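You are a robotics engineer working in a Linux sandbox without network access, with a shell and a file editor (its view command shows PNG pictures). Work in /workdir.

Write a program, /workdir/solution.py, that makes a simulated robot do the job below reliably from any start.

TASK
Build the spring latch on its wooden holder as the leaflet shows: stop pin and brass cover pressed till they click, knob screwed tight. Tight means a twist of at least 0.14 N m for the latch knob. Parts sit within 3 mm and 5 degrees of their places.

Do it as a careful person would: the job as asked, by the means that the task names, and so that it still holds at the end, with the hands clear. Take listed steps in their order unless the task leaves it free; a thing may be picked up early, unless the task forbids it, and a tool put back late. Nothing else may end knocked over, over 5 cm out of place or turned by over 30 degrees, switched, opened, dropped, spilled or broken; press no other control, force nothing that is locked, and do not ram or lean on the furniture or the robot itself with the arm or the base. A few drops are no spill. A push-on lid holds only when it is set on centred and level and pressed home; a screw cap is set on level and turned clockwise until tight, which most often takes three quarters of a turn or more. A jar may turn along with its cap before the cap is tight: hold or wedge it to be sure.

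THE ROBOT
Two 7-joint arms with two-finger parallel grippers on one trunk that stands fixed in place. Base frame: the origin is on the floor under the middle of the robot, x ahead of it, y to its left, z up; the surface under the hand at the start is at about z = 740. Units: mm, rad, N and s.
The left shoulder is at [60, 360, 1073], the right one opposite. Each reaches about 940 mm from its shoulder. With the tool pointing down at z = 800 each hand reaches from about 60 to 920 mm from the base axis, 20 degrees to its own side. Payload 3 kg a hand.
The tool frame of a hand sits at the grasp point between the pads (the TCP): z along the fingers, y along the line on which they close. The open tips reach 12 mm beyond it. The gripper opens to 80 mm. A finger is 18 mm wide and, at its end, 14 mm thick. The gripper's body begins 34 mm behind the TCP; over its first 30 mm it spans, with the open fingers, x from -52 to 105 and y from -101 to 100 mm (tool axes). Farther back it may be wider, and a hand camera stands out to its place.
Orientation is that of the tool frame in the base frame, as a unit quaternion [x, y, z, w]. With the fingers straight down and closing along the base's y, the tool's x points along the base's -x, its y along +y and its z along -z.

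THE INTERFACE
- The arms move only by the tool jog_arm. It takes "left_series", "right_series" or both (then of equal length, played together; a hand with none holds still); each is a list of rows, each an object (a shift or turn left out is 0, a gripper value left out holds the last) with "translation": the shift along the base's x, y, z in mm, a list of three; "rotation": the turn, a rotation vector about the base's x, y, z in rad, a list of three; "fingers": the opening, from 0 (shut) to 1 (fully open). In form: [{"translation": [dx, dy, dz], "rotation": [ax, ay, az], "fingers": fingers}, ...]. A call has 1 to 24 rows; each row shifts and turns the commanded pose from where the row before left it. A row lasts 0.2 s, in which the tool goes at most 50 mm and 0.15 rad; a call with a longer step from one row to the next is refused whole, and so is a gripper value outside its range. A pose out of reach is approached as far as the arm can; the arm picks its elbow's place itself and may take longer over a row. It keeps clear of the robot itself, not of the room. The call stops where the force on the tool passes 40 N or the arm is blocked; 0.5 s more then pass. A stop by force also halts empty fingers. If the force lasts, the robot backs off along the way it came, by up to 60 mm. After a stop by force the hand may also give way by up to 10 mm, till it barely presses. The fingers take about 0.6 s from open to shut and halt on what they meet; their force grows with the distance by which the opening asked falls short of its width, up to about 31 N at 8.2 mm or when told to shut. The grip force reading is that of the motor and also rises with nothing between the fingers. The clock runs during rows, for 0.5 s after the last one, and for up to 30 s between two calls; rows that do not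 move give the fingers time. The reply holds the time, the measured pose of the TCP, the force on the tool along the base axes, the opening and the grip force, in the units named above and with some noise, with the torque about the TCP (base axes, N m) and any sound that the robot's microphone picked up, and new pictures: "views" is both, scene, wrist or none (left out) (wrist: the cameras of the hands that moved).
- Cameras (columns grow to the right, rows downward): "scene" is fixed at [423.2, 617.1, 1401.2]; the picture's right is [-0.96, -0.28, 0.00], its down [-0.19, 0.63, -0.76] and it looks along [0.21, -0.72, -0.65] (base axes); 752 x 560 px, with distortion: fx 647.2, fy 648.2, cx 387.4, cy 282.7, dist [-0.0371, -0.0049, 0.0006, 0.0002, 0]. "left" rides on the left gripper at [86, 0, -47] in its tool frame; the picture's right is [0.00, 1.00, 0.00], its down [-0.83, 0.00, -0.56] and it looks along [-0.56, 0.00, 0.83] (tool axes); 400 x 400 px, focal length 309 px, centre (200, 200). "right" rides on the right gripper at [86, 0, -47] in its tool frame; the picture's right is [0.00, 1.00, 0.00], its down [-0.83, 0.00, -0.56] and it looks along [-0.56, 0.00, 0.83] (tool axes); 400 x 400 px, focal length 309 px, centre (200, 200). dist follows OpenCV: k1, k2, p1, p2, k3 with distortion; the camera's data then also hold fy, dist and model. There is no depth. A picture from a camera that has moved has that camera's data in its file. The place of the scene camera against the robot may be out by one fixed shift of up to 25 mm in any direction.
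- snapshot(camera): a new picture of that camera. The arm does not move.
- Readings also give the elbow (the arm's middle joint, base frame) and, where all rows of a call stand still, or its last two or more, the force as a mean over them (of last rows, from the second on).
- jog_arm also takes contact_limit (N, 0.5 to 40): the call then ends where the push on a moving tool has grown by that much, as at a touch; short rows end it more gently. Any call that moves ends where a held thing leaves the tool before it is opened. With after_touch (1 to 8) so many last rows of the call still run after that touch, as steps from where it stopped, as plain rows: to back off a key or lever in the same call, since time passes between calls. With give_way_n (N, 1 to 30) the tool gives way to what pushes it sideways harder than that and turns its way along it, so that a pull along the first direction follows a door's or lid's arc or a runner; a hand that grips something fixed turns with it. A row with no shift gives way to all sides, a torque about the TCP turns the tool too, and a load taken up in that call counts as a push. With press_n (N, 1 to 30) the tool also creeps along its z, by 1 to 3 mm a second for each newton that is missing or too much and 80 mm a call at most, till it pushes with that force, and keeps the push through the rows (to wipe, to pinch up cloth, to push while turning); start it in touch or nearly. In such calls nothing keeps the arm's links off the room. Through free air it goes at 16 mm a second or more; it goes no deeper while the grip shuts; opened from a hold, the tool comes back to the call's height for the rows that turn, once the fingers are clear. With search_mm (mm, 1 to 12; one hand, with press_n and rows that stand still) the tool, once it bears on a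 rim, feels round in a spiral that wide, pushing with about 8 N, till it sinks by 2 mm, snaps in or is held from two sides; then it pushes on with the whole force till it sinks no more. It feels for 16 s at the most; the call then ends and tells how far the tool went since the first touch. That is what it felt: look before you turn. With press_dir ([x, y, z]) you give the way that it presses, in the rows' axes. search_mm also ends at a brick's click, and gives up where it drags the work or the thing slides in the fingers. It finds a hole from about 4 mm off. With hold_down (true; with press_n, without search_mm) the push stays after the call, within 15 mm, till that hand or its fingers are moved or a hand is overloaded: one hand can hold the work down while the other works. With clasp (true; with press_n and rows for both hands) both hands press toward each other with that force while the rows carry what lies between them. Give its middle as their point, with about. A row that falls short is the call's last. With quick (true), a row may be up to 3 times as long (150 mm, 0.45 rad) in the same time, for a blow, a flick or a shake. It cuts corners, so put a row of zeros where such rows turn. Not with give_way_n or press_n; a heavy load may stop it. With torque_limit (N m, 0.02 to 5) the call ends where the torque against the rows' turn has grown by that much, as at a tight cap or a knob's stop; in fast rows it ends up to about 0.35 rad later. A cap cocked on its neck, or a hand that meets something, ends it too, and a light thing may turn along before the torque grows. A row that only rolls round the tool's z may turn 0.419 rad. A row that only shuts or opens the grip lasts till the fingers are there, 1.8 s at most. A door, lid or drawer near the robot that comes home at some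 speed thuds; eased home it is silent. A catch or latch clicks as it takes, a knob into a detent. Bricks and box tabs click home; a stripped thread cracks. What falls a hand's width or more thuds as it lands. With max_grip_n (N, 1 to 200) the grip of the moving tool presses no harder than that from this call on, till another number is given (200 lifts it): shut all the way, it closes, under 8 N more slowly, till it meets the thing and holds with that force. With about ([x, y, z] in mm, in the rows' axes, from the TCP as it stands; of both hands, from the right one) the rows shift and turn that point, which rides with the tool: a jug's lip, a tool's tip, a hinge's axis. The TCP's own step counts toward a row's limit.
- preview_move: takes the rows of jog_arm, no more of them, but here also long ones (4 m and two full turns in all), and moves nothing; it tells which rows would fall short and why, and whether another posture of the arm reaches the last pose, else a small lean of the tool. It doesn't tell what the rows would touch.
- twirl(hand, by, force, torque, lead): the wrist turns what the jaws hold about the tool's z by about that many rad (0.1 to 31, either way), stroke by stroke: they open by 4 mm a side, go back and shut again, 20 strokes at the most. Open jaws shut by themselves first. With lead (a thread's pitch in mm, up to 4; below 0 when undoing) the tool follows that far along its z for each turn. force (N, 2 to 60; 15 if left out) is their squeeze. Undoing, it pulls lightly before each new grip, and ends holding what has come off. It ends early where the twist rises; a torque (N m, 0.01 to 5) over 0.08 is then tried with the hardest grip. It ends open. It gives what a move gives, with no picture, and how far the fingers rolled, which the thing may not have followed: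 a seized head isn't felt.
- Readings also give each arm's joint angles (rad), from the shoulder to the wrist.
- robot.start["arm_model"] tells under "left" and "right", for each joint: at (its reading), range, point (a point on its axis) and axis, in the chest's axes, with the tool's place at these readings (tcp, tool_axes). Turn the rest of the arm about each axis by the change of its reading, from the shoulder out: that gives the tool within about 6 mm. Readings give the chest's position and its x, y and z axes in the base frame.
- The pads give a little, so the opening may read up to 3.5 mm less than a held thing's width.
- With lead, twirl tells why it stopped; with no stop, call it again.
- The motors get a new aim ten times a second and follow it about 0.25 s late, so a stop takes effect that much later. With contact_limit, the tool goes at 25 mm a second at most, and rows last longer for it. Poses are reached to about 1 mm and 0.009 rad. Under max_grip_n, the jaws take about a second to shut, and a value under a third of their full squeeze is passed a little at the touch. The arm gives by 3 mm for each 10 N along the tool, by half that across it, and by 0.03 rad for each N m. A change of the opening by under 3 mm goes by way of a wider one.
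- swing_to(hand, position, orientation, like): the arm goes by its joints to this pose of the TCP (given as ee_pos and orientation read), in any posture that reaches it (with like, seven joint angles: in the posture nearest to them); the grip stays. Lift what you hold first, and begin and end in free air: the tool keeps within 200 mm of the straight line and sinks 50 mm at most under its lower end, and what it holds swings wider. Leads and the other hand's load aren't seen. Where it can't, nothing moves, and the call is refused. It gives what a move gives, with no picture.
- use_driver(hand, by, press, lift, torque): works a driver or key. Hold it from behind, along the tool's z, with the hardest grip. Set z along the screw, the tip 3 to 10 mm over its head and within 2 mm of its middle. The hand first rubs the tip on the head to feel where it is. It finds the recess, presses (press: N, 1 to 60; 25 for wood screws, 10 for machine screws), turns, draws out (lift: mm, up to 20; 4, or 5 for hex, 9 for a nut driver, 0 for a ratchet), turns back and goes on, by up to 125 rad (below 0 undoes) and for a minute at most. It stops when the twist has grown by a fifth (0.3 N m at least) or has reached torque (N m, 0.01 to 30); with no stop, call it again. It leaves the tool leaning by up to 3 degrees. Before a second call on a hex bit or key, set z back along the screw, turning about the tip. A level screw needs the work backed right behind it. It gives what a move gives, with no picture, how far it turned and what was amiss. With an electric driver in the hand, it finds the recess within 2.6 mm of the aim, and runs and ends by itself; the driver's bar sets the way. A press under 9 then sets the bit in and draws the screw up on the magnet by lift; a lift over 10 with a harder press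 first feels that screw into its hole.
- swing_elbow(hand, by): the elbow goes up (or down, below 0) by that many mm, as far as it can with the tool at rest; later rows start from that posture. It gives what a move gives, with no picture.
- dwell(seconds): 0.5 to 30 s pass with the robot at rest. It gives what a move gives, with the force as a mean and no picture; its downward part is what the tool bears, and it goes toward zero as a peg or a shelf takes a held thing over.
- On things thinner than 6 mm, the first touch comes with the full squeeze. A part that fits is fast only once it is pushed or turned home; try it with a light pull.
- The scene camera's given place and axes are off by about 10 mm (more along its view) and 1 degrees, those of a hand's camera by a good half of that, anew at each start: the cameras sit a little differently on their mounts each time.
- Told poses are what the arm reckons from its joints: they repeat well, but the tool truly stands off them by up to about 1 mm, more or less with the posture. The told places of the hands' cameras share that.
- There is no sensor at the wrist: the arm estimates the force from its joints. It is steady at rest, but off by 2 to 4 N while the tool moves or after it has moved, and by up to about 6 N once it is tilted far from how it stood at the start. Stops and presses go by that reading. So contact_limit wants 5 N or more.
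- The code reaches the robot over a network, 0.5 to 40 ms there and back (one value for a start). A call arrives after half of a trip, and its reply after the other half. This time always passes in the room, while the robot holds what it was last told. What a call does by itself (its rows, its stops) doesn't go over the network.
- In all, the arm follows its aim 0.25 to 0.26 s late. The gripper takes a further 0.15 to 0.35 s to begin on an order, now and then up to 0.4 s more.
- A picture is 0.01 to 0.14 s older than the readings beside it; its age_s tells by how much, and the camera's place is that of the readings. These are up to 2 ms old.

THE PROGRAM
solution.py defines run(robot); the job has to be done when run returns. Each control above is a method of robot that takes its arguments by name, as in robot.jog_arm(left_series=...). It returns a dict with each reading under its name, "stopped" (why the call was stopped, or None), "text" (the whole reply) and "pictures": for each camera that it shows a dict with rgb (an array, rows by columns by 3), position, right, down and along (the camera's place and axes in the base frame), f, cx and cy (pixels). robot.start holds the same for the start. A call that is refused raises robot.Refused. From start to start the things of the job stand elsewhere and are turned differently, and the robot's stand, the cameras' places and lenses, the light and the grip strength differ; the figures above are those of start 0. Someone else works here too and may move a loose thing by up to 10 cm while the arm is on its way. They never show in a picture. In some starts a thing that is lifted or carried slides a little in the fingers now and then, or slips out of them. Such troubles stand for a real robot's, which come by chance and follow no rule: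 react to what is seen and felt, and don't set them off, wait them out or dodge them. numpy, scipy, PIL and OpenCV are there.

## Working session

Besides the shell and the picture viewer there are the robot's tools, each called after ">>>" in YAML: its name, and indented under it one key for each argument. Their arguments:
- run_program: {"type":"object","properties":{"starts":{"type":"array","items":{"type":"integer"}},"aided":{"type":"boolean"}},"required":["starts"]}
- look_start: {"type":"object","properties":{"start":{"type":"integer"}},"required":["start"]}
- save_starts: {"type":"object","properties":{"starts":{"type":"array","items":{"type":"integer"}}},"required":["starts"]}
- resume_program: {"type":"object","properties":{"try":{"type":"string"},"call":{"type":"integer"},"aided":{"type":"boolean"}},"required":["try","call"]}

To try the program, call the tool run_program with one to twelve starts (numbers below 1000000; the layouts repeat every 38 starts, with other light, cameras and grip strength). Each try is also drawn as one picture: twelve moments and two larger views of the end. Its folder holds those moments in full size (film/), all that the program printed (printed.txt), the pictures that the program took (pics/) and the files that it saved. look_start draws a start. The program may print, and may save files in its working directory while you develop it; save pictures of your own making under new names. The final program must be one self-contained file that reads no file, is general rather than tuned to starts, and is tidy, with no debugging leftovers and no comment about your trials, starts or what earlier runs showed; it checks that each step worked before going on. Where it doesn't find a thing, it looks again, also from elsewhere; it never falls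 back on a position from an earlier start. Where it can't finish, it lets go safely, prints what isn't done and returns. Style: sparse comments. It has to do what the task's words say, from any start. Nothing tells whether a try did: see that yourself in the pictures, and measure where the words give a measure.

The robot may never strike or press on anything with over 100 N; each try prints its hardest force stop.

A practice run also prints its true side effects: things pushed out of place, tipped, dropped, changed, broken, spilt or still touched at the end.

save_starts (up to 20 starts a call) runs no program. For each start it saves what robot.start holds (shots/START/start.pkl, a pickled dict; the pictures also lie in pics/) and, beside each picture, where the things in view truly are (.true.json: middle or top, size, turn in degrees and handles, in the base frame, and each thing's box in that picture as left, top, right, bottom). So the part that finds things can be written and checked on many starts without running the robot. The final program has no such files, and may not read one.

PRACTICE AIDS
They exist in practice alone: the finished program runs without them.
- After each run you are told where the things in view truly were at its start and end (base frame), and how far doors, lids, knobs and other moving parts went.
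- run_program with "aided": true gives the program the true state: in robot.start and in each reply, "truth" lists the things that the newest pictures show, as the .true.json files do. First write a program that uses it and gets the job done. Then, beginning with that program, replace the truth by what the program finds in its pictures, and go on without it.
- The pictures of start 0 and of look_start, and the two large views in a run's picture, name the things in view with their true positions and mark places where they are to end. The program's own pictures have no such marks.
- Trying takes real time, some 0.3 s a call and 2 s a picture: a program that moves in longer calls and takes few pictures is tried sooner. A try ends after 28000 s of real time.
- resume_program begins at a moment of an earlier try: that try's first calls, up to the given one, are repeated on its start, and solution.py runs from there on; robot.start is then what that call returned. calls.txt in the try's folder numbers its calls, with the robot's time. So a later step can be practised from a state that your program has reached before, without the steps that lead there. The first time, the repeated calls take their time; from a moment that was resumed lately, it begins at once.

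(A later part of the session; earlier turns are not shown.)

```bash
cd /workdir && cut -c1-330 runs/026*/log.txt | grep -vE "^(right_|chest|left_(elbow|force|width|ee|orient))|load moved|holder moved|max_gr"
```

```text
== step 0 at call 0 clock 0.0
  tune left [ 1.7 -4.3  8.8  0.1 -0.3  0.3] [704.8 -19.9 740.9] -90.04
  tune right [ 1.3  1.5 -1.2 -0.3 -0.1  0.2] [705.3 -20.3 740.6] -89.92
  stock knob board:[ 570 -215  749] plate:[791 122 749] cover:[ 719 -231  754] bar:[603 -59 746] knob:[518 -52 760] guide:[746 233 753] guide:[ 717 -125  753] stop pin:[590  84 750] spring:[835 -36 751]
   cpu 35
== step 1 at call 19 clock 51.5
  plan plate [790.7 122.  749.4] tilt 0 (3.0, 'left', 'lean', array([-0.1, -0.1]), array([ 0.1, -0.1]), 'yaw', 51, -90, 'open', 40.3, 'at', array([-2. ,  0. , 15.8]), 'to', array([705.2, -18.3, 774.6]))
      #27 jog_a l {'contac': 7} [-140.4   85.    15.1] F [ 0.7  0.3 -0.5] w 40.1  
    take plate True moved [ 0.1 -0.8 -0.  -0.2] rates [0.93, 0.94]
      #43 jog_a l {'contac': 7} [-1.5  0.3 35.5] F [1.4 0.8 3.8] w 28.2  
    lowered 1.1 off [0.4 0.3 1.1]
  VERIFY v19 plate [ 0.1  0.1  0.8 -0.1  0.2 -0.1] sup 0.86 3454
   cpu 1
== step 2 at call 46 clock 114.8
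  plan guide [745.6 232.8 753. ] tilt 0 (2.4, 'left', 'lean', array([ 0., -0.]), array([0. , 0.1]), 'yaw', 29, -90, 'open', 37.5, 'at', array([-0.,  0., 16.]), 'to', array([704.9,  21.7, 791.6]))
      #57 jog_a l {'contac': 7} [-252.5   41.2   29.1] F [ 1.4  1.3 -0.3] w 37.1  
    take guide True moved [-0.  -0.1 -0.3 -0.1] rates [0.92, 0.78]
      #69 jog_a l {'contac': 7} [-42.3   0.5  52.1] F [0.  0.7 1. ] w 25.2  
    lowered 0.5 off [-0.6  0.   0.5]
  VERIFY v25 guide [-0.8  0.3  0.7  0.4 -0.5 -0. ] sup 0.93 559
   cpu 0
== step 3 at call 72 clock 145.8
  plan guide [ 716.8 -125.3  753. ] tilt 0 (2.3, 'right', 'lean', array([0., 0.]), array([0. , 0.1]), 'yaw', 14, 90, 'open', 37.5, 'at', array([-0.,  0., 16.]), 'to', array([704.9, -62. , 791.5]))
      #81 jog_a r {'contac': 7} [102.9  12.6  28.5] F [ 0.7 -0.  -0.1] w 37.7  
    take guide True moved [ 0.8  0.5 -0.  -1. ] rates [0.83, 0.73]
      #92 jog_a r {'contac': 7} [41.3 -0.2 51.8] F [ 2.  -0.1  4.2] w 25.2  
    lowered 0.4 off [ 0.3 -0.2  0.4]
  VERIFY v31 guide [-0.6 -0.   1.1 -0.1 -0.3  0.4] sup 0.85 515
   cpu 0
== step 4 at call 95 clock 176.5
  plan spring [834.8 -35.8 751. ] tilt 0 (7.6, 'right', 'lean', array([ -1., -22.]), array([-22.1,  -0.2]), 'yaw', 177, 90, 'open', 33.6, 'at', array([3.2, 0. , 7.9]), 'to', array([705.1,  -6.3, 782.3]))
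    take spring False moved [ 0.5  0.2  0.1 -0.6] rates [0.45]
  stock spring:[834 -40 751]
  inspect spring True [835.4 -35.7 751. ] tilt 0 v35
  plan spring [835.4 -35.7 751. ] tilt 0 (7.6, 'right', 'lean', array([ -0.9, -22. ]), array([-22.1,  -0.2]), 'yaw', 178, 90, 'open', 33.6, 'at', array([3.2, 0. , 7.9]), 'to', array([705.1,  -6.3, 782.3]))
    take spring False moved [ 1.  -0.   0.1 -0.6] rates [0.37]
  stock spring:[834 -40 751]
  inspect spring True [835.6 -35.5 751. ] tilt 0 v39
  plan spring [835.6 -35.5 751. ] tilt 0 (7.6, 'right', 'lean', array([ -0.6, -22. ]), array([-22.1,  -0.2]), 'yaw', 178, 90, 'open', 33.6, 'at', array([3.2, 0. , 7.9]), 'to', array([705.1,  -6.3, 782.3]))
      #129 jog_a r {'contac': 7} [ 16.  126.5  19.5] F [ 1.2  0.6 -0.7] w 34.0  
    take spring True moved [ 0.4  0.3 -1.6 -1.9] rates [0.5, 0.47]
      #140 jog_a r {'contac': 5} [-5.2  0.4 49. ] F [ 0.4 -0.3  0.3] w 21.4  
      #141 jog_a r {'contac': 6} [-14.8   0.9  48.4] F [ 1.3 -0.1 -0.2] w 21.4   the force on the tool changed
      #147 jog_a r {'contac': 7} [-13.4   1.8  45.7] F [ 0.9 -0.4  0.3] w 21.4   the force on the tool changed
  VERIFY v45 spring [-0.6  0.6 -0.7 -0.   2.8  0.1] sup 0.60 351
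   cpu 3
== step 5 at call 150 clock 261.7
  plan bar [603.4 -59.  746. ] tilt 0 None
  stock bar:[605 -57 746]
  inspect bar True [604.8 -56.8 745.8] tilt 0 v47
  plan bar [604.8 -56.8 745.8] tilt 0 None
  stock cover:[ 718 -230  753]
  inspect cover True [ 717.9 -230.1  753.5] tilt 1 v49
  plan bar [604.8 -56.8 745.8] tilt 0 None
  plan cover [ 717.9 -230.1  753.5] tilt 1 (2.1, 'right', 'lean', array([-0.9, -0.1]), array([ 0., -0.]), 'yaw', 28, 0, 'open', 49.5, 'at', array([ 0.,  0., 20.]), 'to', array([623.9, 168.4, 760. ]))
    take cover False moved [  0.5  -0.4  -0.3 180. ] rates [0.83, 0.73]
  shift cover True [ 718.6 -230.6  753.2]
  plan bar [604.8 -56.8 745.8] tilt 0 None
  plan cover [ 718.6 -230.6  753.2] tilt 0 (2.3, 'right', 'lean', array([0.4, 0.2]), array([0., 0.]), 'yaw', 28, 180, 'open', 49.5, 'at', array([ 0.,  0., 20.]), 'to', array([623.9, 168.4, 760. ]))
      #173 jog_a r {'contac': 7} [210.5  13.6  20.1] F [ 0.4  1.3 -0.4] w 50.0  
    take cover True moved [-0.1  0.   0.   0.1] rates [0.77, 0.79]
      #181 jog_a r {'contac': 6} [-188.3  -79.9   19.8] F [ 0.7  1.2 -0.8] w 37.4   the force on the tool changed
  shift cover True [623.9 168.4 754. ]
  plan bar [604.8 -56.8 745.8] tilt 0 (4.9, 'right', 'lean', array([0. , 0.1]), array([-0. , -0.1]), 'yaw', 77, -90, 'open', 17.8, 'at', array([60.,  0.,  9.]), 'to', array([705.6, -84.6, 784.1]))
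      #194 jog_a r {'contac': 7} [-22.5 -86.4  15.3] F [0.4 0.8 0.4] w 17.3  
    take bar True moved [ 0.6 -0.1 -1.6 -0.1] rates [0.99, 0.87]
      #208 jog_a r {'contac': 15} [163.6   0.4  47.2] F [ 1.1  1.3 -2.1] w 11.9  
      #209 jog_a r {'contac': 15} [128.    0.5  45.2] F [ 0.4  0.6 -2.3] w 11.9  
      #210 jog_a r {'contac': 15} [93.9  1.  46.9] F [ 0.9 -0.  -1.6] w 11.9  
      #211 jog_a r {'contac': 15} [63.3  0.8 46.9] F [ 0.9 -0.  -2. ] w 11.9  
  VERIFY v61 bar [ 0.1  0.2 -0.4 -0.1  1.6  0.5] sup 0.81 282
   cpu 2
== step 6 at call 214 clock 351.1
  plan stop pin [590.1  83.9 750. ] tilt 0 (1.6, 'left', 'lean', array([ 0., -0.]), array([1.7, 0.4]), 'yaw', -45, -89, 'open', 25.5, 'at', array([ 0.,  0., 13.]), 'to', array([705.2,  42.1, 789.8]))
      #227 jog_a l {'contac': 7} [-104.8 -114.6   12.4] F [0.6 0.5 0.1] w 25.2  
    take stop pin True moved [-0.1 -0.2  0.5 -0.7] rates [0.96, 0.96]
      #243 jog_a l {'contac': 7} [-63.8   1.4  53. ] F [-0.4 -0.1  1.7] w 12.9   the force on the tool changed
      #244 jog_a l {'press_': 12} [-64.8   2.   50.6] F [-1.3  0.1  9.3] w 12.9  
      #245 jog_a l {'press_': 14, 'search': 2} [-66.8   1.4  47.5] F [0.2 0.9 5.1] w 12.9 {'the left tool went since the first touch': [-0.7, 2.2, -2.9]}  it sank and bears again, or i
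      #246 jog_a l {'press_': 22} [-67.6   2.7  42.2] F [-3.9 -3.  17.6] w 12.9 {'heard': 'snap'} 
      #247 jog_a l {'press_': 8} [-67.5   2.6  43.1] F [-1.9 -0.3  8.3] w 12.9  
  VERIFY v67 stop pin [-0.5  0.2 -0.5  0.8  0.6  0.3] sup 0.44 227
   cpu 1
== step 7 at call 251 clock 398.9
  plan cover [623.9 168.4 754. ] tilt 0 (1.5, 'left', 'lean', array([-0., -0.]), array([0. , 0.5]), 'yaw', 0, -90, 'open', 49.5, 'at', array([ 0.,  0., 20.]), 'to', array([706.1, -19.6, 782.1]))
      #260 jog_a l {'contac': 7} [-188.8  -78.5   19.1] F [ 0.1 -0.   0.7] w 50.0  
    take cover True moved [ 2.1 -0.3 -0.1  0.3] rates [0.88, 0.89]
      #271 jog_a l {'contac': 7} [ 2.   0.5 59. ] F [ 1.   0.2 -1.9] w 37.4   the force on the tool changed
      #272 jog_a l {'press_': 12} [ 3.4  0.7 57.3] F [ 1.4 -2.  10.2] w 37.4  
      #273 jog_a l {'press_': 14, 'search': 2} [-0.2 -3.  56. ] F [ 1.8 -2.2  6.9] w 37.4 {'the left tool went since the first touch': [-3.9, 3.8, -1.5]} 
      #285 jog_a l {'contac': 7} [ 0.6  0.5 56.3] F [ 1.4 -0.   0.5] w 37.4   the force on the tool changed
      #286 jog_a l {'press_': 12} [ 1.3  0.6 54.2] F [ 1.5 -1.1  8.9] w 37.4  
      #287 jog_a l {'press_': 14, 'search': 2} [-2.3 -1.7 51. ] F [-1.5 -1.4  7.6] w 37.4 {'the left tool went since the first touch': [-1.9, 3.5, -3.2]} 
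      #298 jog_a l {'contac': 7} [ 0.6 -0.2 52.7] F [-0.   0.2 -0.8] w 37.4   the force on the tool changed
      #299 jog_a l {'press_': 12} [ 0.7  0.4 51.9] F [-1.9 -3.1 10.9] w 37.4  
      #300 jog_a l {'press_': 14, 'search': 2} [ 0.3 -2.5 51.1] F [-0.9  1.3  0.9] w 37.4 {'the left tool went since the first touch': [-2.9, 0.4, -0.6]}  it sank and bears again, or i
  SETBACK #300 the cover didn't click
      #304 jog_a l {'contac': 6} [-188.3  -79.6   21.4] F [0.1 0.9 3.4] w 37.4  
== step 7 at call 307 clock 507.9
  plan cover [626.  168.1 753.9] tilt 0 (1.5, 'left', 'lean', array([-0. ,  0.3]), array([ 0.1, -0. ]), 'yaw', 0, -91, 'open', 49.5, 'at', array([ 0.,  0., 20.]), 'to', array([705.2, -19.9, 782.8]))
      #314 jog_a l {'contac': 7} [-188.4  -79.6   20. ] F [ 0.2 -0.1 -0.8] w 49.6  
    take cover True moved [-1.5  0.3 -0.3  0.2] rates [0.87, 0.83]
      #330 jog_a l {'contac': 7} [ 2.8  0.7 58.1] F [ 0.4  0.4 -0.7] w 37.4   the force on the tool changed
      #331 jog_a l {'press_': 12} [ 3.7  0.8 56.5] F [-0.3 -3.1 10.4] w 37.4  
      #332 jog_a l {'press_': 14, 'search': 2} [ 2.7 -1.4 51.1] F [0.  1.3 0.8] w 37.4 {'the left tool went since the first touch': [-2.4, 0.9, -5.5]}  it sank and bears again, or i
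      #343 jog_a l {'contac': 7} [ 2.8 -0.3 53.3] F [ 0.3  1.  -0.2] w 37.4   the force on the tool changed
      #344 jog_a l {'press_': 12} [ 2.7  0.1 51.6] F [-1.1 -2.4  8.9] w 37.4  
      #345 jog_a l {'press_': 14, 'search': 2} [-2.2 -2.5 50.2] F [1.8 4.4 2.7] w 37.4 {'the left tool went since the first touch': [-2.5, 4.9, -1.4]} 
      #355 jog_a l {'contac': 7} [ 1.1 -1.2 51.3] F [ 0.4  0.2 -0.2] w 37.4   the force on the tool changed
      #356 jog_a l {'press_': 12} [ 1.8 -0.9 50. ] F [-1.1 -2.7  9.9] w 37.4  
      #357 jog_a l {'press_': 14, 'search': 2} [ 1.1 -1.8 50.1] F [-0.3  1.   0.9] w 37.4 {'the left tool went since the first touch': [-0.9, 0.5, 0.2]}  it sank and bears again, or i
  SETBACK #357 the cover didn't click
      #361 jog_a l {'contac': 6} [-188.8  -79.1   21.6] F [ 0.5  1.1 -1.3] w 37.4   the force on the tool changed
== step 7 at call 364 clock 600.4
  plan cover [624.5 168.5 753.6] tilt 0 (1.5, 'left', 'lean', array([-0.1,  0.4]), array([ 0.1, -0. ]), 'yaw', 0, -90, 'open', 49.5, 'at', array([ 0.,  0., 20.]), 'to', array([704.5, -19.7, 782.6]))
      #371 jog_a l {'contac': 7} [-188.6  -80.5   19.4] F [0.5 0.5 0.7] w 49.6  
    take cover True moved [-0.5  0.3  0.2  0.3] rates [0.86, 0.9]
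      #387 jog_a l {'contac': 7} [ 1.6 -0.3 57. ] F [-0.9  0.9 -1. ] w 37.4   the force on the tool changed
      #388 jog_a l {'press_': 12} [ 2.6  0.3 52. ] F [ 0.2 -1.9  6.6] w 37.4  
      #389 jog_a l {'press_': 14, 'search': 2} [-0.1 -1.  49.8] F [1.1 1.4 0.8] w 37.4 {'the left tool went since the first touch': [-1.2, 2.8, -2.4]}  it sank and bears again, or i
      #395 jog_a l {'contac': 7} [ 1.4 -0.2 51.6] F [-0.   1.  -0.3] w 37.4   the force on the tool changed
      #396 jog_a l {'press_': 12} [ 1.7 -0.2 49.9] F [-1.7 -2.1  9.3] w 37.4  
      #397 jog_a l {'press_': 14, 'search': 2} [ 0.3 -2.4 49.9] F [-2.1 -1.4  9.4] w 37.4 {'the left tool went since the first touch': [-2.2, 1.5, 0.1]} 
      #408 jog_a l {'contac': 7} [ 1.8 -1.  50.2] F [-0.1  1.2 -0.8] w 37.4   the force on the tool changed
      #409 jog_a l {'press_': 12} [ 1.8 -0.9 50. ] F [-1.4 -1.9 11.3] w 37.4  
      #410 jog_a l {'press_': 14, 'search': 2} [-0.8 -2.  50. ] F [-3.1 -7.7  7.8] w 37.4 {'the left tool went since the first touch': [-1.0, 2.6, 0.0]} 
  SETBACK #410 the cover didn't click
      #415 jog_a l {'contac': 6} [-188.9  -80.2   22.3] F [-0.6  0.4 -1.5] w 37.4   the force on the tool changed
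== step 7 at call 418 clock 706.9
  plan cover [624.  168.8 753.8] tilt 0 (1.5, 'left', 'lean', array([-0.1,  0.4]), array([ 0.2, -0. ]), 'yaw', 1, -90, 'open', 49.5, 'at', array([ 0.,  0., 20.]), 'to', array([704.2, -20.4, 782.7]))
      #427 jog_a l {'contac': 7} [-187.8  -81.6   19.3] F [0.7 1.  0.1] w 49.6  
    take cover True moved [-0.8 -0.9 -0.1  1. ] rates [0.86, 0.85]
      #438 jog_a l {'contac': 7} [ 0.8  1.2 55.9] F [0.7 0.6 0.3] w 37.4   the force on the tool changed
      #439 jog_a l {'press_': 12} [ 1.   0.4 46.6] F [ 0.2  0.5 -1.1] w 37.4  
      #440 jog_a l {'press_': 14, 'search': 2} [ 1.   0.1 42. ] F [-0.5  0.6  0.5] w 37.4 {'the left tool went since the first touch': [0.0, 0.1, -0.7], 'heard': 'snap'}  it sank and bears again, or i
      #441 jog_a l {'press_': 8} [ 1.   0.1 42. ] F [-1.6 -2.4  6.6] w 37.4  
  VERIFY v103 cover [ 0.1 -0.   0.5 -0.   0.1  0. ] sup 0.94 1189
   cpu 0
== step 8 at call 445 clock 739.4
  plan knob [517.7 -51.6 760. ] tilt 0 (1.6, 'right', 'lean', array([-0., -0.]), array([1.3, 0.5]), 'yaw', 59, 45, 'open', 39.6, 'at', array([-0. ,  0. , 33.3]), 'to', array([706.9, -41.2, 808.2]))
      #453 jog_a r {'contac': 7} [  31.6 -186.    31.7] F [ 0.5  0.4 -1.6] w 39.8  
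    take knob True moved [ 0.4 -0.5 -0.5 -0.6] rates [0.88, 0.82]
      #465 jog_a r {'contac': 7} [22.1  0.2 73.4] F [ 0.3  0.2 -0.6] w 27.2   the force on the tool changed
      #466 jog_a r {'press_': 6} [21.9  0.3 73.2] F [0.3 0.4 4.4] w 27.2  
      #468 twirl r {'by': 6, 'force': 15, 'torque': 0.2, 'lead': 1} [22.3 -0.7 73.1] F [-0.3  0.7 -0.9] w 42.5 {'fingers rolled': 6.004, 'strokes': 4} 
clock: 796.1
left_mean force: [0.41, 0.37, -0.36]
left_wrist_torque: [0.0, 0.06, 0.15]
left_gripper_force: 0.0
left_joint angles: [-0.222, -0.463, 0.229, 2.728, 0.133, 0.867, -0.103]
fingers rolled: 6.004
strokes: 4
      #470 twirl r {'by': 6, 'force': 15, 'torque': 0.2, 'lead': 1} [22.3 -1.2 73.4] F [ 1.   0.8 -1. ] w 42.5 {'fingers rolled': 6.004, 'strokes': 4} 
clock: 826.2
left_mean force: [0.9, -0.11, -0.35]
left_wrist_torque: [0.24, 0.04, 0.13]
left_gripper_force: 0.0
left_joint angles: [-0.22, -0.463, 0.227, 2.728, 0.133, 0.867, -0.103]
fingers rolled: 6.004
strokes: 4
      #472 twirl r {'by': 6, 'force': 15, 'torque': 0.2, 'lead': 1} [25.9 -0.6 73.9] F [ 0.7 -0.1 -0.7] w 42.8 {'fingers rolled': 6.004, 'strokes': 3} 
clock: 847.2
left_mean force: [0.71, -0.15, -0.26]
left_wrist_torque: [0.01, 0.11, 0.17]
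left_gripper_force: 0.1
left_joint angles: [-0.22, -0.463, 0.227, 2.728, 0.133, 0.867, -0.103]
fingers rolled: 6.004
strokes: 3
      #474 twirl r {'by': 6, 'force': 15, 'torque': 0.2, 'lead': 1} [25.7 -1.2 74.6] F [ 0.5  0.2 -1.3] w 43.5 {'fingers rolled': 6.004, 'strokes': 3} 
clock: 876.6
left_mean force: [1.2, -1.02, -0.42]
left_wrist_torque: [0.05, 0.15, 0.01]
left_gripper_force: 0.1
left_joint angles: [-0.22, -0.463, 0.227, 2.728, 0.133, 0.867, -0.103]
fingers rolled: 6.004
strokes: 3
      #476 twirl r {'by': 6, 'force': 15, 'torque': 0.2, 'lead': 1} [26.3 -0.9 74.8] F [0.2 0.2 0.9] w 42.5 {'fingers rolled': 6.004, 'strokes': 3} 
clock: 906.2
left_mean force: [0.94, 0.27, -1.01]
left_wrist_torque: [-0.07, 0.09, 0.16]
left_gripper_force: 0.0
left_joint angles: [-0.22, -0.463, 0.227, 2.728, 0.133, 0.867, -0.103]
fingers rolled: 6.004
strokes: 3
  VERIFY v115 knob [ 1.2 -0.9  0.4  0.5  0.6  0.8] sup 0.14 227
   cpu 1
== end call 479 clock 908.5 cpu 47
```

```bash
cd /workdir && ls && ls src dev && wc -l src/*.py
```

```text
dev
pics
runs
shots
solution.py
src
start0
dev:
P1.pkl
P2.pkl
base.py
base2.py
build.py
cal0.pkl
cal1.pkl
cal10.pkl
cal11.pkl
cal2.pkl
cal3.pkl
cal4.pkl
cal5.pkl
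cal6.pkl
cal7.pkl
cal8.pkl
cal9.pkl
crop.py
e1.py
e2.py
e3.py
e4.py
e5.py
e6.py
f1.py
f2.py
f3.py
f4.py
hook.py
lay.py
lay.txt
lay0.pkl
lay1.pkl
lay10.pkl
lay11.pkl
lay2.pkl
lay3.pkl
lay4.pkl
lay5.pkl
lay6.pkl
lay7.pkl
lay8.pkl
lay9.pkl
leaf.png
lib.py
m0.png
m1.png
m1.py
m2.png
m2.py
m3.png
m3.py
m4.py
m5.py
met.py
mont.py
prof.py
show.py
t1.py
t1b.py
t2.py
t3.py
t4.py
t5.py
t6.py
v.png
v1.png
watch.py
x.py

src:
a_geom.py
b_parts.py
c_vision.py
d_arm.py
e_plan.py
f_job.py
g_job.py
  170 src/a_geom.py
  117 src/b_parts.py
  386 src/c_vision.py
  161 src/d_arm.py
  138 src/e_plan.py
  152 src/f_job.py
  300 src/g_job.py
 1424 total
```

```bash
cd /workdir && cat src/a_geom.py src/b_parts.py
```

```text
import copy
import itertools
from collections import namedtuple
from functools import cached_property, lru_cache

import cv2
import numpy as np
from scipy.spatial.transform import Rotation

TABLE = 740.0
inv = np.linalg.inv
norm = np.linalg.norm


# ---------------------------------------------------------------- geometry

def move(x=0.0, y=0.0, z=0.0):
    T = np.eye(4)
    T[:3, 3] = x, y, z
    return T


def turn(x=0.0, y=0.0, z=0.0):
    """Turn by a rotation vector given in degrees."""
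    T = np.eye(4)
    T[:3, :3] = cv2.Rodrigues(np.radians([x, y, z]))[0]
    return T


def nudge(d):
    return move(*d[:3]) @ turn(*d[3:6])


def about(point, T):
    return move(*point) @ T @ move(*-np.asarray(point, float))


def apply(T, P):
    return np.asarray(P, float) @ T[:3, :3].T + T[:3, 3]


def rotvec(T):
    return np.degrees(Rotation.from_matrix(T[:3, :3]).as_rotvec())


def yaw_of(T):
    return np.degrees(np.arctan2(T[1, 0], T[0, 0]))


def wrap(angle):
    return (angle + 180) % 360 - 180


def unit(v):
    return v / (norm(v, axis=-1, keepdims=True) + 1e-12)


def mirrored(solids, xs=(1, -1), ys=(1, -1)):
    return [np.array(s) * (x, y, 1) for s in solids for x in xs for y in ys]


def box(x0, x1, y0, y1, z0, z1):
    return np.array([[(x0, y0, z), (x1, y0, z), (x1, y1, z), (x0, y1, z)] for z in (z0, z1)], float)


def level(x0, x1, y0, y1, z):
    return box(x0, x1, y0, y1, z, z)[0]


def square(x, y, z, mid=0.0):
    """A rectangle across the x axis, with half sides y and z, centred at height mid."""
    return np.array([(x, -y, mid - z), (x, y, mid - z), (x, y, mid + z), (x, -y, mid + z)], float)


def circle(r, z, x=0.0, y=0.0, n=24):
    a = np.arange(n) * 2 * np.pi / n
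    return np.c_[x + r * np.cos(a), y + r * np.sin(a), np.full(n, float(z))]


def lathe(profile, x=0.0, y=0.0, n=24):
    return np.array([circle(r, z, x, y, n) for r, z in profile])


class Shape:
    """Convex solids, each a stack of rings, and marks: (ring, outward normal) drawn on a face."""

    def __init__(self, solids, marks=(), step=2.0, creases=True):
        self.solids = [np.array(s, float) for s in solids]
        edges, planes, self.first = [], [], []
        for rings in self.solids:
            mid = rings.mean((0, 1))
            ahead = np.roll(rings, -1, 1)
            side = unit(np.cross(ahead[1:] - rings[:-1], rings[1:] - ahead[:-1]))
            side *= np.sign((side * (rings[1:] + ahead[:-1] - 2 * mid)).sum(-1, keepdims=True))
            caps = [unit(np.cross(r - r.mean(0), a - r.mean(0)).sum(0)) for r, a in zip(rings[[0, -1]], ahead[[0, -1]])]
            caps = [c * np.sign(c @ (r[0] - mid)) for c, r in zip(caps, rings[[0, -1]])]
            n = rings.shape[1]
            faces = np.concatenate([np.tile(caps[0], (1, n, 1)), side, np.tile(caps[1], (1, n, 1))])
            edges.append(np.stack([rings, ahead, faces[:-1], faces[1:]], 2).reshape(-1, 4, 3))
            edges.append(np.stack([rings[:-1], rings[1:], side, np.roll(side, 1, 1)], 2).reshape(-1, 4, 3))
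            normals = np.vstack([side.reshape(-1, 3), caps])
            self.first.append(len(planes))
            planes.extend(np.c_[normals, -(rings.reshape(-1, 3) @ normals.T).max(0)])
        self.planes = np.array(planes)
        edges = np.concatenate(edges)
        sharp = ((edges[:, 2] * edges[:, 3]).sum(1) < 0.9) & creases
        for ring, normal in marks:
            ring = np.array(ring, float)
            normal = np.tile(normal, (len(ring), 1))
            edges = np.concatenate([edges, np.stack([ring, np.roll(ring, -1, 0), normal, normal], 1)])
        is_mark = np.arange(len(edges)) >= len(sharp)
        sharp = np.r_[sharp, np.ones(len(edges) - len(sharp), bool)]
        length = norm(edges[:, 1] - edges[:, 0], axis=1)
        count = np.maximum(1, np.round(length / step)).astype(int)
        index = np.repeat(np.arange(len(edges)), count)
        part = np.concatenate([(np.arange(c) + 0.5) / c for c in count])
        a, b, self.n1, self.n2 = edges[index].transpose(1, 0, 2)
        self.points, self.tangents = a + (b - a) * part[:, None], unit(b - a)
        self.sharp, self.is_mark, self.length = sharp[index], is_mark[index], (length / count)[index]
        self.corners = np.vstack([s.reshape(-1, 3) for s in self.solids])
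        self.centre = (self.corners.min(0) + self.corners.max(0)) / 2
        self.radius = norm(self.corners - self.centre, axis=1).max()

    def hides(self, P, eye, grow=-0.05):
        """Which of the points P are hidden from eye by this shape (all in its own frame)."""
        at = P @ self.planes[:, :3].T + self.planes[:, 3] - grow
        rate = (eye - P) @ self.planes[:, :3].T
        t = -at / np.where(np.abs(rate) < 1e-9, 1e-9, rate)
        enter = np.maximum.reduceat(np.where(rate <= -1e-9, t, 0), self.first, 1)
        leave = np.minimum.reduceat(np.where(rate > -1e-9, t, 1), self.first, 1)
        return (np.maximum(enter, 0) < np.minimum(leave, 1)).any(1)

    def distance(self, P):
        """A lower bound of the distance from the points P to the shape; below 0 inside."""
        return np.maximum.reduceat(P @ self.planes[:, :3].T + self.planes[:, 3], self.first, 1).min(1)

    def seen(self, eye):
        """The edge points that show from eye, and which of them lie on an outline."""
        ray = unit(eye - self.points)
        f1, f2 = (ray * self.n1).sum(1), (ray * self.n2).sum(1)
        outline = (f1 > 0) != (f2 > 0)
        index = np.flatnonzero(outline | (self.sharp & (np.minimum(f1, f2) > 0.1)))
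        lifted = self.points[index] + 0.15 * unit(self.n1[index] + self.n2[index])
        index = index[~self.hides(lifted, eye)]
        return index, outline[index]

    @lru_cache(maxsize=None)
    def template(self, azimuth, elevation):
        """Points on edges, their tangents, points inside and points just outside, seen from that direction."""
        ray = apply(turn(z=azimuth) @ turn(y=-elevation), (1, 0, 0))
        eye = self.centre + 300 * ray
        index, outline = self.seen(eye)
        out = self.n1[index] + self.n2[index]
        out = unit(out - np.outer(out @ ray, ray))
        weight = self.length[index] * norm(np.cross(self.tangents[index], ray), axis=1) * np.where(outline, 1, 0.5)

        def spread(points, weights, n):
            total = np.cumsum(weights + 1e-9)
            return points[np.searchsorted(total, (np.arange(n) + 0.5) / n * total[-1])]

        def covered(points):
            return self.hides(2 * points - eye, eye)

        points = self.points[index]
        inside = points + (self.centre - points) * (np.arange(len(index)) % 4 / 5)[:, None] - 2 * out
        outside = points + 4.5 * out
        chosen = spread(index, weight, 60)
        return np.vstack([self.points[chosen], self.points[chosen] + self.tangents[chosen],
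                          spread(inside, weight * covered(inside), 30),
                          spread(outside, weight * ~covered(outside), 30)]).astype(np.float32)


# ---------------------------------------------------------------- the things

UP = (0, 0, 1)
DOWN = turn(y=180)
ALONG_X = turn(y=90)
FLIP = turn(z=180)


class Kind:
    """A sort of thing: its shape, what it is made of, its turns onto itself and the ways it can lie."""

    def __init__(self, name, shape, material, twins=(np.eye(4),), rests=()):
        self.name, self.shape, self.material, self.twins = name, shape, material, list(twins)
        self.rests, self.grips = [self.resting(R) for R in (np.eye(4), *rests)], []
        self.round, self.plain = len(self.twins) > 8, 0.45

    def resting(self, R):
        corners = apply(R, self.shape.corners)
        return move(*-apply(R, self.shape.centre)[:2], -corners[:, 2].min()) @ R

    def yaws(self, rest, step):
        period = next((a for a in (15, 90, 180) if self.alike(rest, turn(z=a) @ rest)), 360)
        return np.arange(0, period, step)

    def alike(self, a, b, degrees=1.0):
        return any(norm(rotvec(inv(a @ twin) @ b)) < degrees for twin in self.twins)

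    def hold(self, spot, width, leans, across=0, cost=0.0, depths=(0, 4, 7.5)):
        """Adds grips (cost, tool in the thing's frame, width) on a spot, closing along y turned by across degrees."""
        sides = (0,) if self.alike(np.eye(4), FLIP) else (0, 180)
        for side, lean, depth, edge in itertools.product(sides, leans, depths, (0, 4.5, -4.5)):
            if lean or not edge:
                tool = move(*spot) @ turn(z=across + side) @ DOWN @ turn(y=lean) @ move(edge, 0, -depth)
                self.grips.append((cost + 0.1 * depth + 0.1 * abs(edge), tool, width))


def round_about(axis):
    return [turn(**{axis: angle}) for angle in range(0, 360, 15)]


def post_rings():
    return [level(33.7, 50.3, 13.5, y, z) for y, z in ((16.4, 3), (16.4, 15.1), (14.5, 18.8))]


HOLDER = Kind("wooden holder", Shape(
    [box(-59.6, 59.6, -41.9, 41.9, 0, 18.2)]
    + [lathe([(3, 18.2), (3, 23), (1.5, 27.3)], s * 38, s * 28, 16) for s in (1, -1)]
    + mirrored([box(-11.5, 11.5, 41.9, 63.6, 0, 3), lathe([(4.5, 3), (4.5, 5.9)], 0, 54.2, 16)], xs=(1,))), "wood",
    [np.eye(4), FLIP])
PLATE = Kind("plate", Shape(
    [box(-55, 55, -35, 35, 0, 3), box(-29.7, 11, -11.9, 11.9, 3, 4.7), box(14.7, 17.3, -7.9, 7.9, 3, 7.5)]
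    + mirrored([box(-29.7, 11, 11.9, 14.1, 3, 10.8)], xs=(1,))
    + mirrored([post_rings(), box(33.7, 35.55, 9.1, 13.5, 3, 18.8), box(48.5, 50.3, 9.1, 13.5, 3, 18.8),
                box(50.8, 53.9, 16.5, 20.9, 3, 7.9)]),
    [(circle(3.65, 3, x, y, 16), UP) for x in (38, -38) for y in (28, -28)]), "dark")
GUIDE = Kind("guide", Shape(
    [[square(-6, 12.1, 12.1), square(-5, 13, 13), square(5, 13, 13), square(6, 12.1, 12.1)]],
    [(square(s * 6, 8.1, 8.1), (s, 0, 0)) for s in (1, -1)], step=1.5), "nylon",
    [turn(x=a) @ F for a in (0, 90, 180, 270) for F in (np.eye(4), FLIP)], [ALONG_X])
SPRING = Kind("spring", Shape([apply(ALONG_X, lathe([(11, -23), (11, 23)]))], step=1.5), "coils",
              [R @ F for R in round_about("x") for F in (np.eye(4), FLIP)], [ALONG_X])
BAR = Kind("bar", Shape(
    [[square(-80, 3.2, 3.2), square(-75.4, 6, 6), square(71.7, 6, 6), square(80, 3.2, 3.2)]],
    [(circle(r, 6 * s, x, 0, 16), (0, 0, s)) for x, r in ((-67.9, 3.2), (17.4, 3.45)) for s in (1, -1)]), "steel",
    [np.eye(4), turn(x=180)], [turn(x=90)])
PIN = Kind("stop pin", Shape([lathe([(6.9, 6.2), (6.9, 18.4), (5.4, 20)]), lathe([(1.7, 0), (2.55, 1.5), (2.55, 6.2)], n=16)],
                             step=1), "brass", round_about("z"), [ALONG_X, turn(y=180)])
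COVER = Kind("cover", Shape(
    [box(-50, 50, -18.8, 18.8, 26, 28)] + mirrored([box(-50, 50, 16.8, 18.8, 0, 26)], xs=(1,)),
    [(level(-4.2, 33.8, -7.2, 7.2, 28), UP)]), "brass", rests=[turn(x=90), turn(x=-90), turn(x=180)])
KNOB = Kind("knob", Shape([lathe([(5.9, 20.1), (13.8, 24.3), (13.8, 34.6), (9, 38.6), (0.5, 40)], n=32),
                           lathe([(5.9, 5.9), (5.9, 20.1)]), lathe([(0.5, 0), (2.7, 1.8), (2.7, 5.9)], n=16)],
                          step=1, creases=False), "dark", round_about("z"), [turn(y=66), ALONG_X, turn(y=178)])
BOARD = Kind("knob board", Shape([box(-50, 50, -28, 28, 0, 18)],
                                 [(circle(6.7, 18, -24.2), UP), (circle(3.45, 18, 26.1), UP)]), "wood")
LEAFLET = Kind("leaflet", Shape([[level(-210, 210, 0, 3, 0), level(-210, 210, 135, 138, 265)]], step=6), "paper")
NEIGHBOUR = Shape([box(330, 780, 45, 300, 0, 44), [level(770, 1000, 105, 300, 0), level(900, 1000, 105, 300, 265)]], step=10)
WORK_ROOM = Shape([box(-100, 100, -75, 75, 0, 60), box(0, 235, -35, 35, 0, 60)], step=10)
SOCKET = move(26.1, 0, 12.1)

LEANS = (0, 12, -12, 22, -22, 32, -32)
STEEP = LEANS + (40, -40, 45, -45, 90, -90)
ANY = STEEP + tuple(s * a for a in (52, 66, 78, 105, 120, 135, 143, 150, 165) for s in (1, -1)) + (180,)
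PLATE.hold((-2, 0, 8.3), 28.3, LEANS, depths=(7.5, 9))
GUIDE.hold((0, 0, 8.5), 25.5, STEEP, depths=(4, 7.5))
GUIDE.hold((0, 0, 8.5), 11.7, LEANS, across=90, cost=0.6, depths=(7.5,))
SPRING.hold((0, 0, 0), 21.6, STEEP, depths=(4, 8.5))
SPRING.hold((0, 0, 0), 45.5, STEEP, across=90, cost=3, depths=(4, 7.5))
for x, cost in ((60, 0), (0, 1), (30, 1.5), (-30, 1.5), (-60, 2)):
    BAR.hold((x, 0, 0), 11.8, LEANS, cost=cost, depths=(7.5, 9))
for x in (0, 18, -18, 36, -36):
    COVER.hold((x, 0, 20), 37.5, LEANS, cost=abs(x) / 18)
PIN.hold((0, 0, 13), 13.5, ANY)
KNOB.hold((0, 0, 29.3), 27.6, ANY)


@lru_cache(maxsize=None)
def hand(width):
    """The room that the gripper takes up, in the tool frame."""
    w = width / 2
    finger = [box(-8.8, 8.8, w, w + 14.3, -6, 12.3),
              [level(-9, 9, w + a, w + b, z) for a, b, z in ((8, 15, -6), (12, 27, -21), (12, 27, -36))]]
    return Shape(mirrored(finger, xs=(1,)) + [box(-33, 33, -101, 101, -110, -35), box(-53, 0, -50, 50, -200, -43),
                                               box(0, 99, -45, 45, -120, -48), box(0, 53, -50, 50, -200, -120)], step=4)


@lru_cache(maxsize=None)
def fingers(width):
    """Both fingers in the tool frame."""
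    def finger(near, far):
        return [level(-x, x, width / 2 + a, width / 2 + b, z) for x, a, b, z in zip((6.1, 8.8, 8.8), near, far, (11.7, 9, -5.7))]

    pad, back = finger((0, 0, 0), (9.3, 9.1, 8.1)), finger((9.3, 9.1, 8.1), (13.6, 13.8, 14.6))
    shank = [back[-1]] + [level(-8.8, 8.8, width / 2 + 15, width / 2 + 26, z) for z in (-20.8, -36)]
    return Shape(mirrored([pad, back, shank[:2], shank[1:]], xs=(1,)), step=1.5)
```

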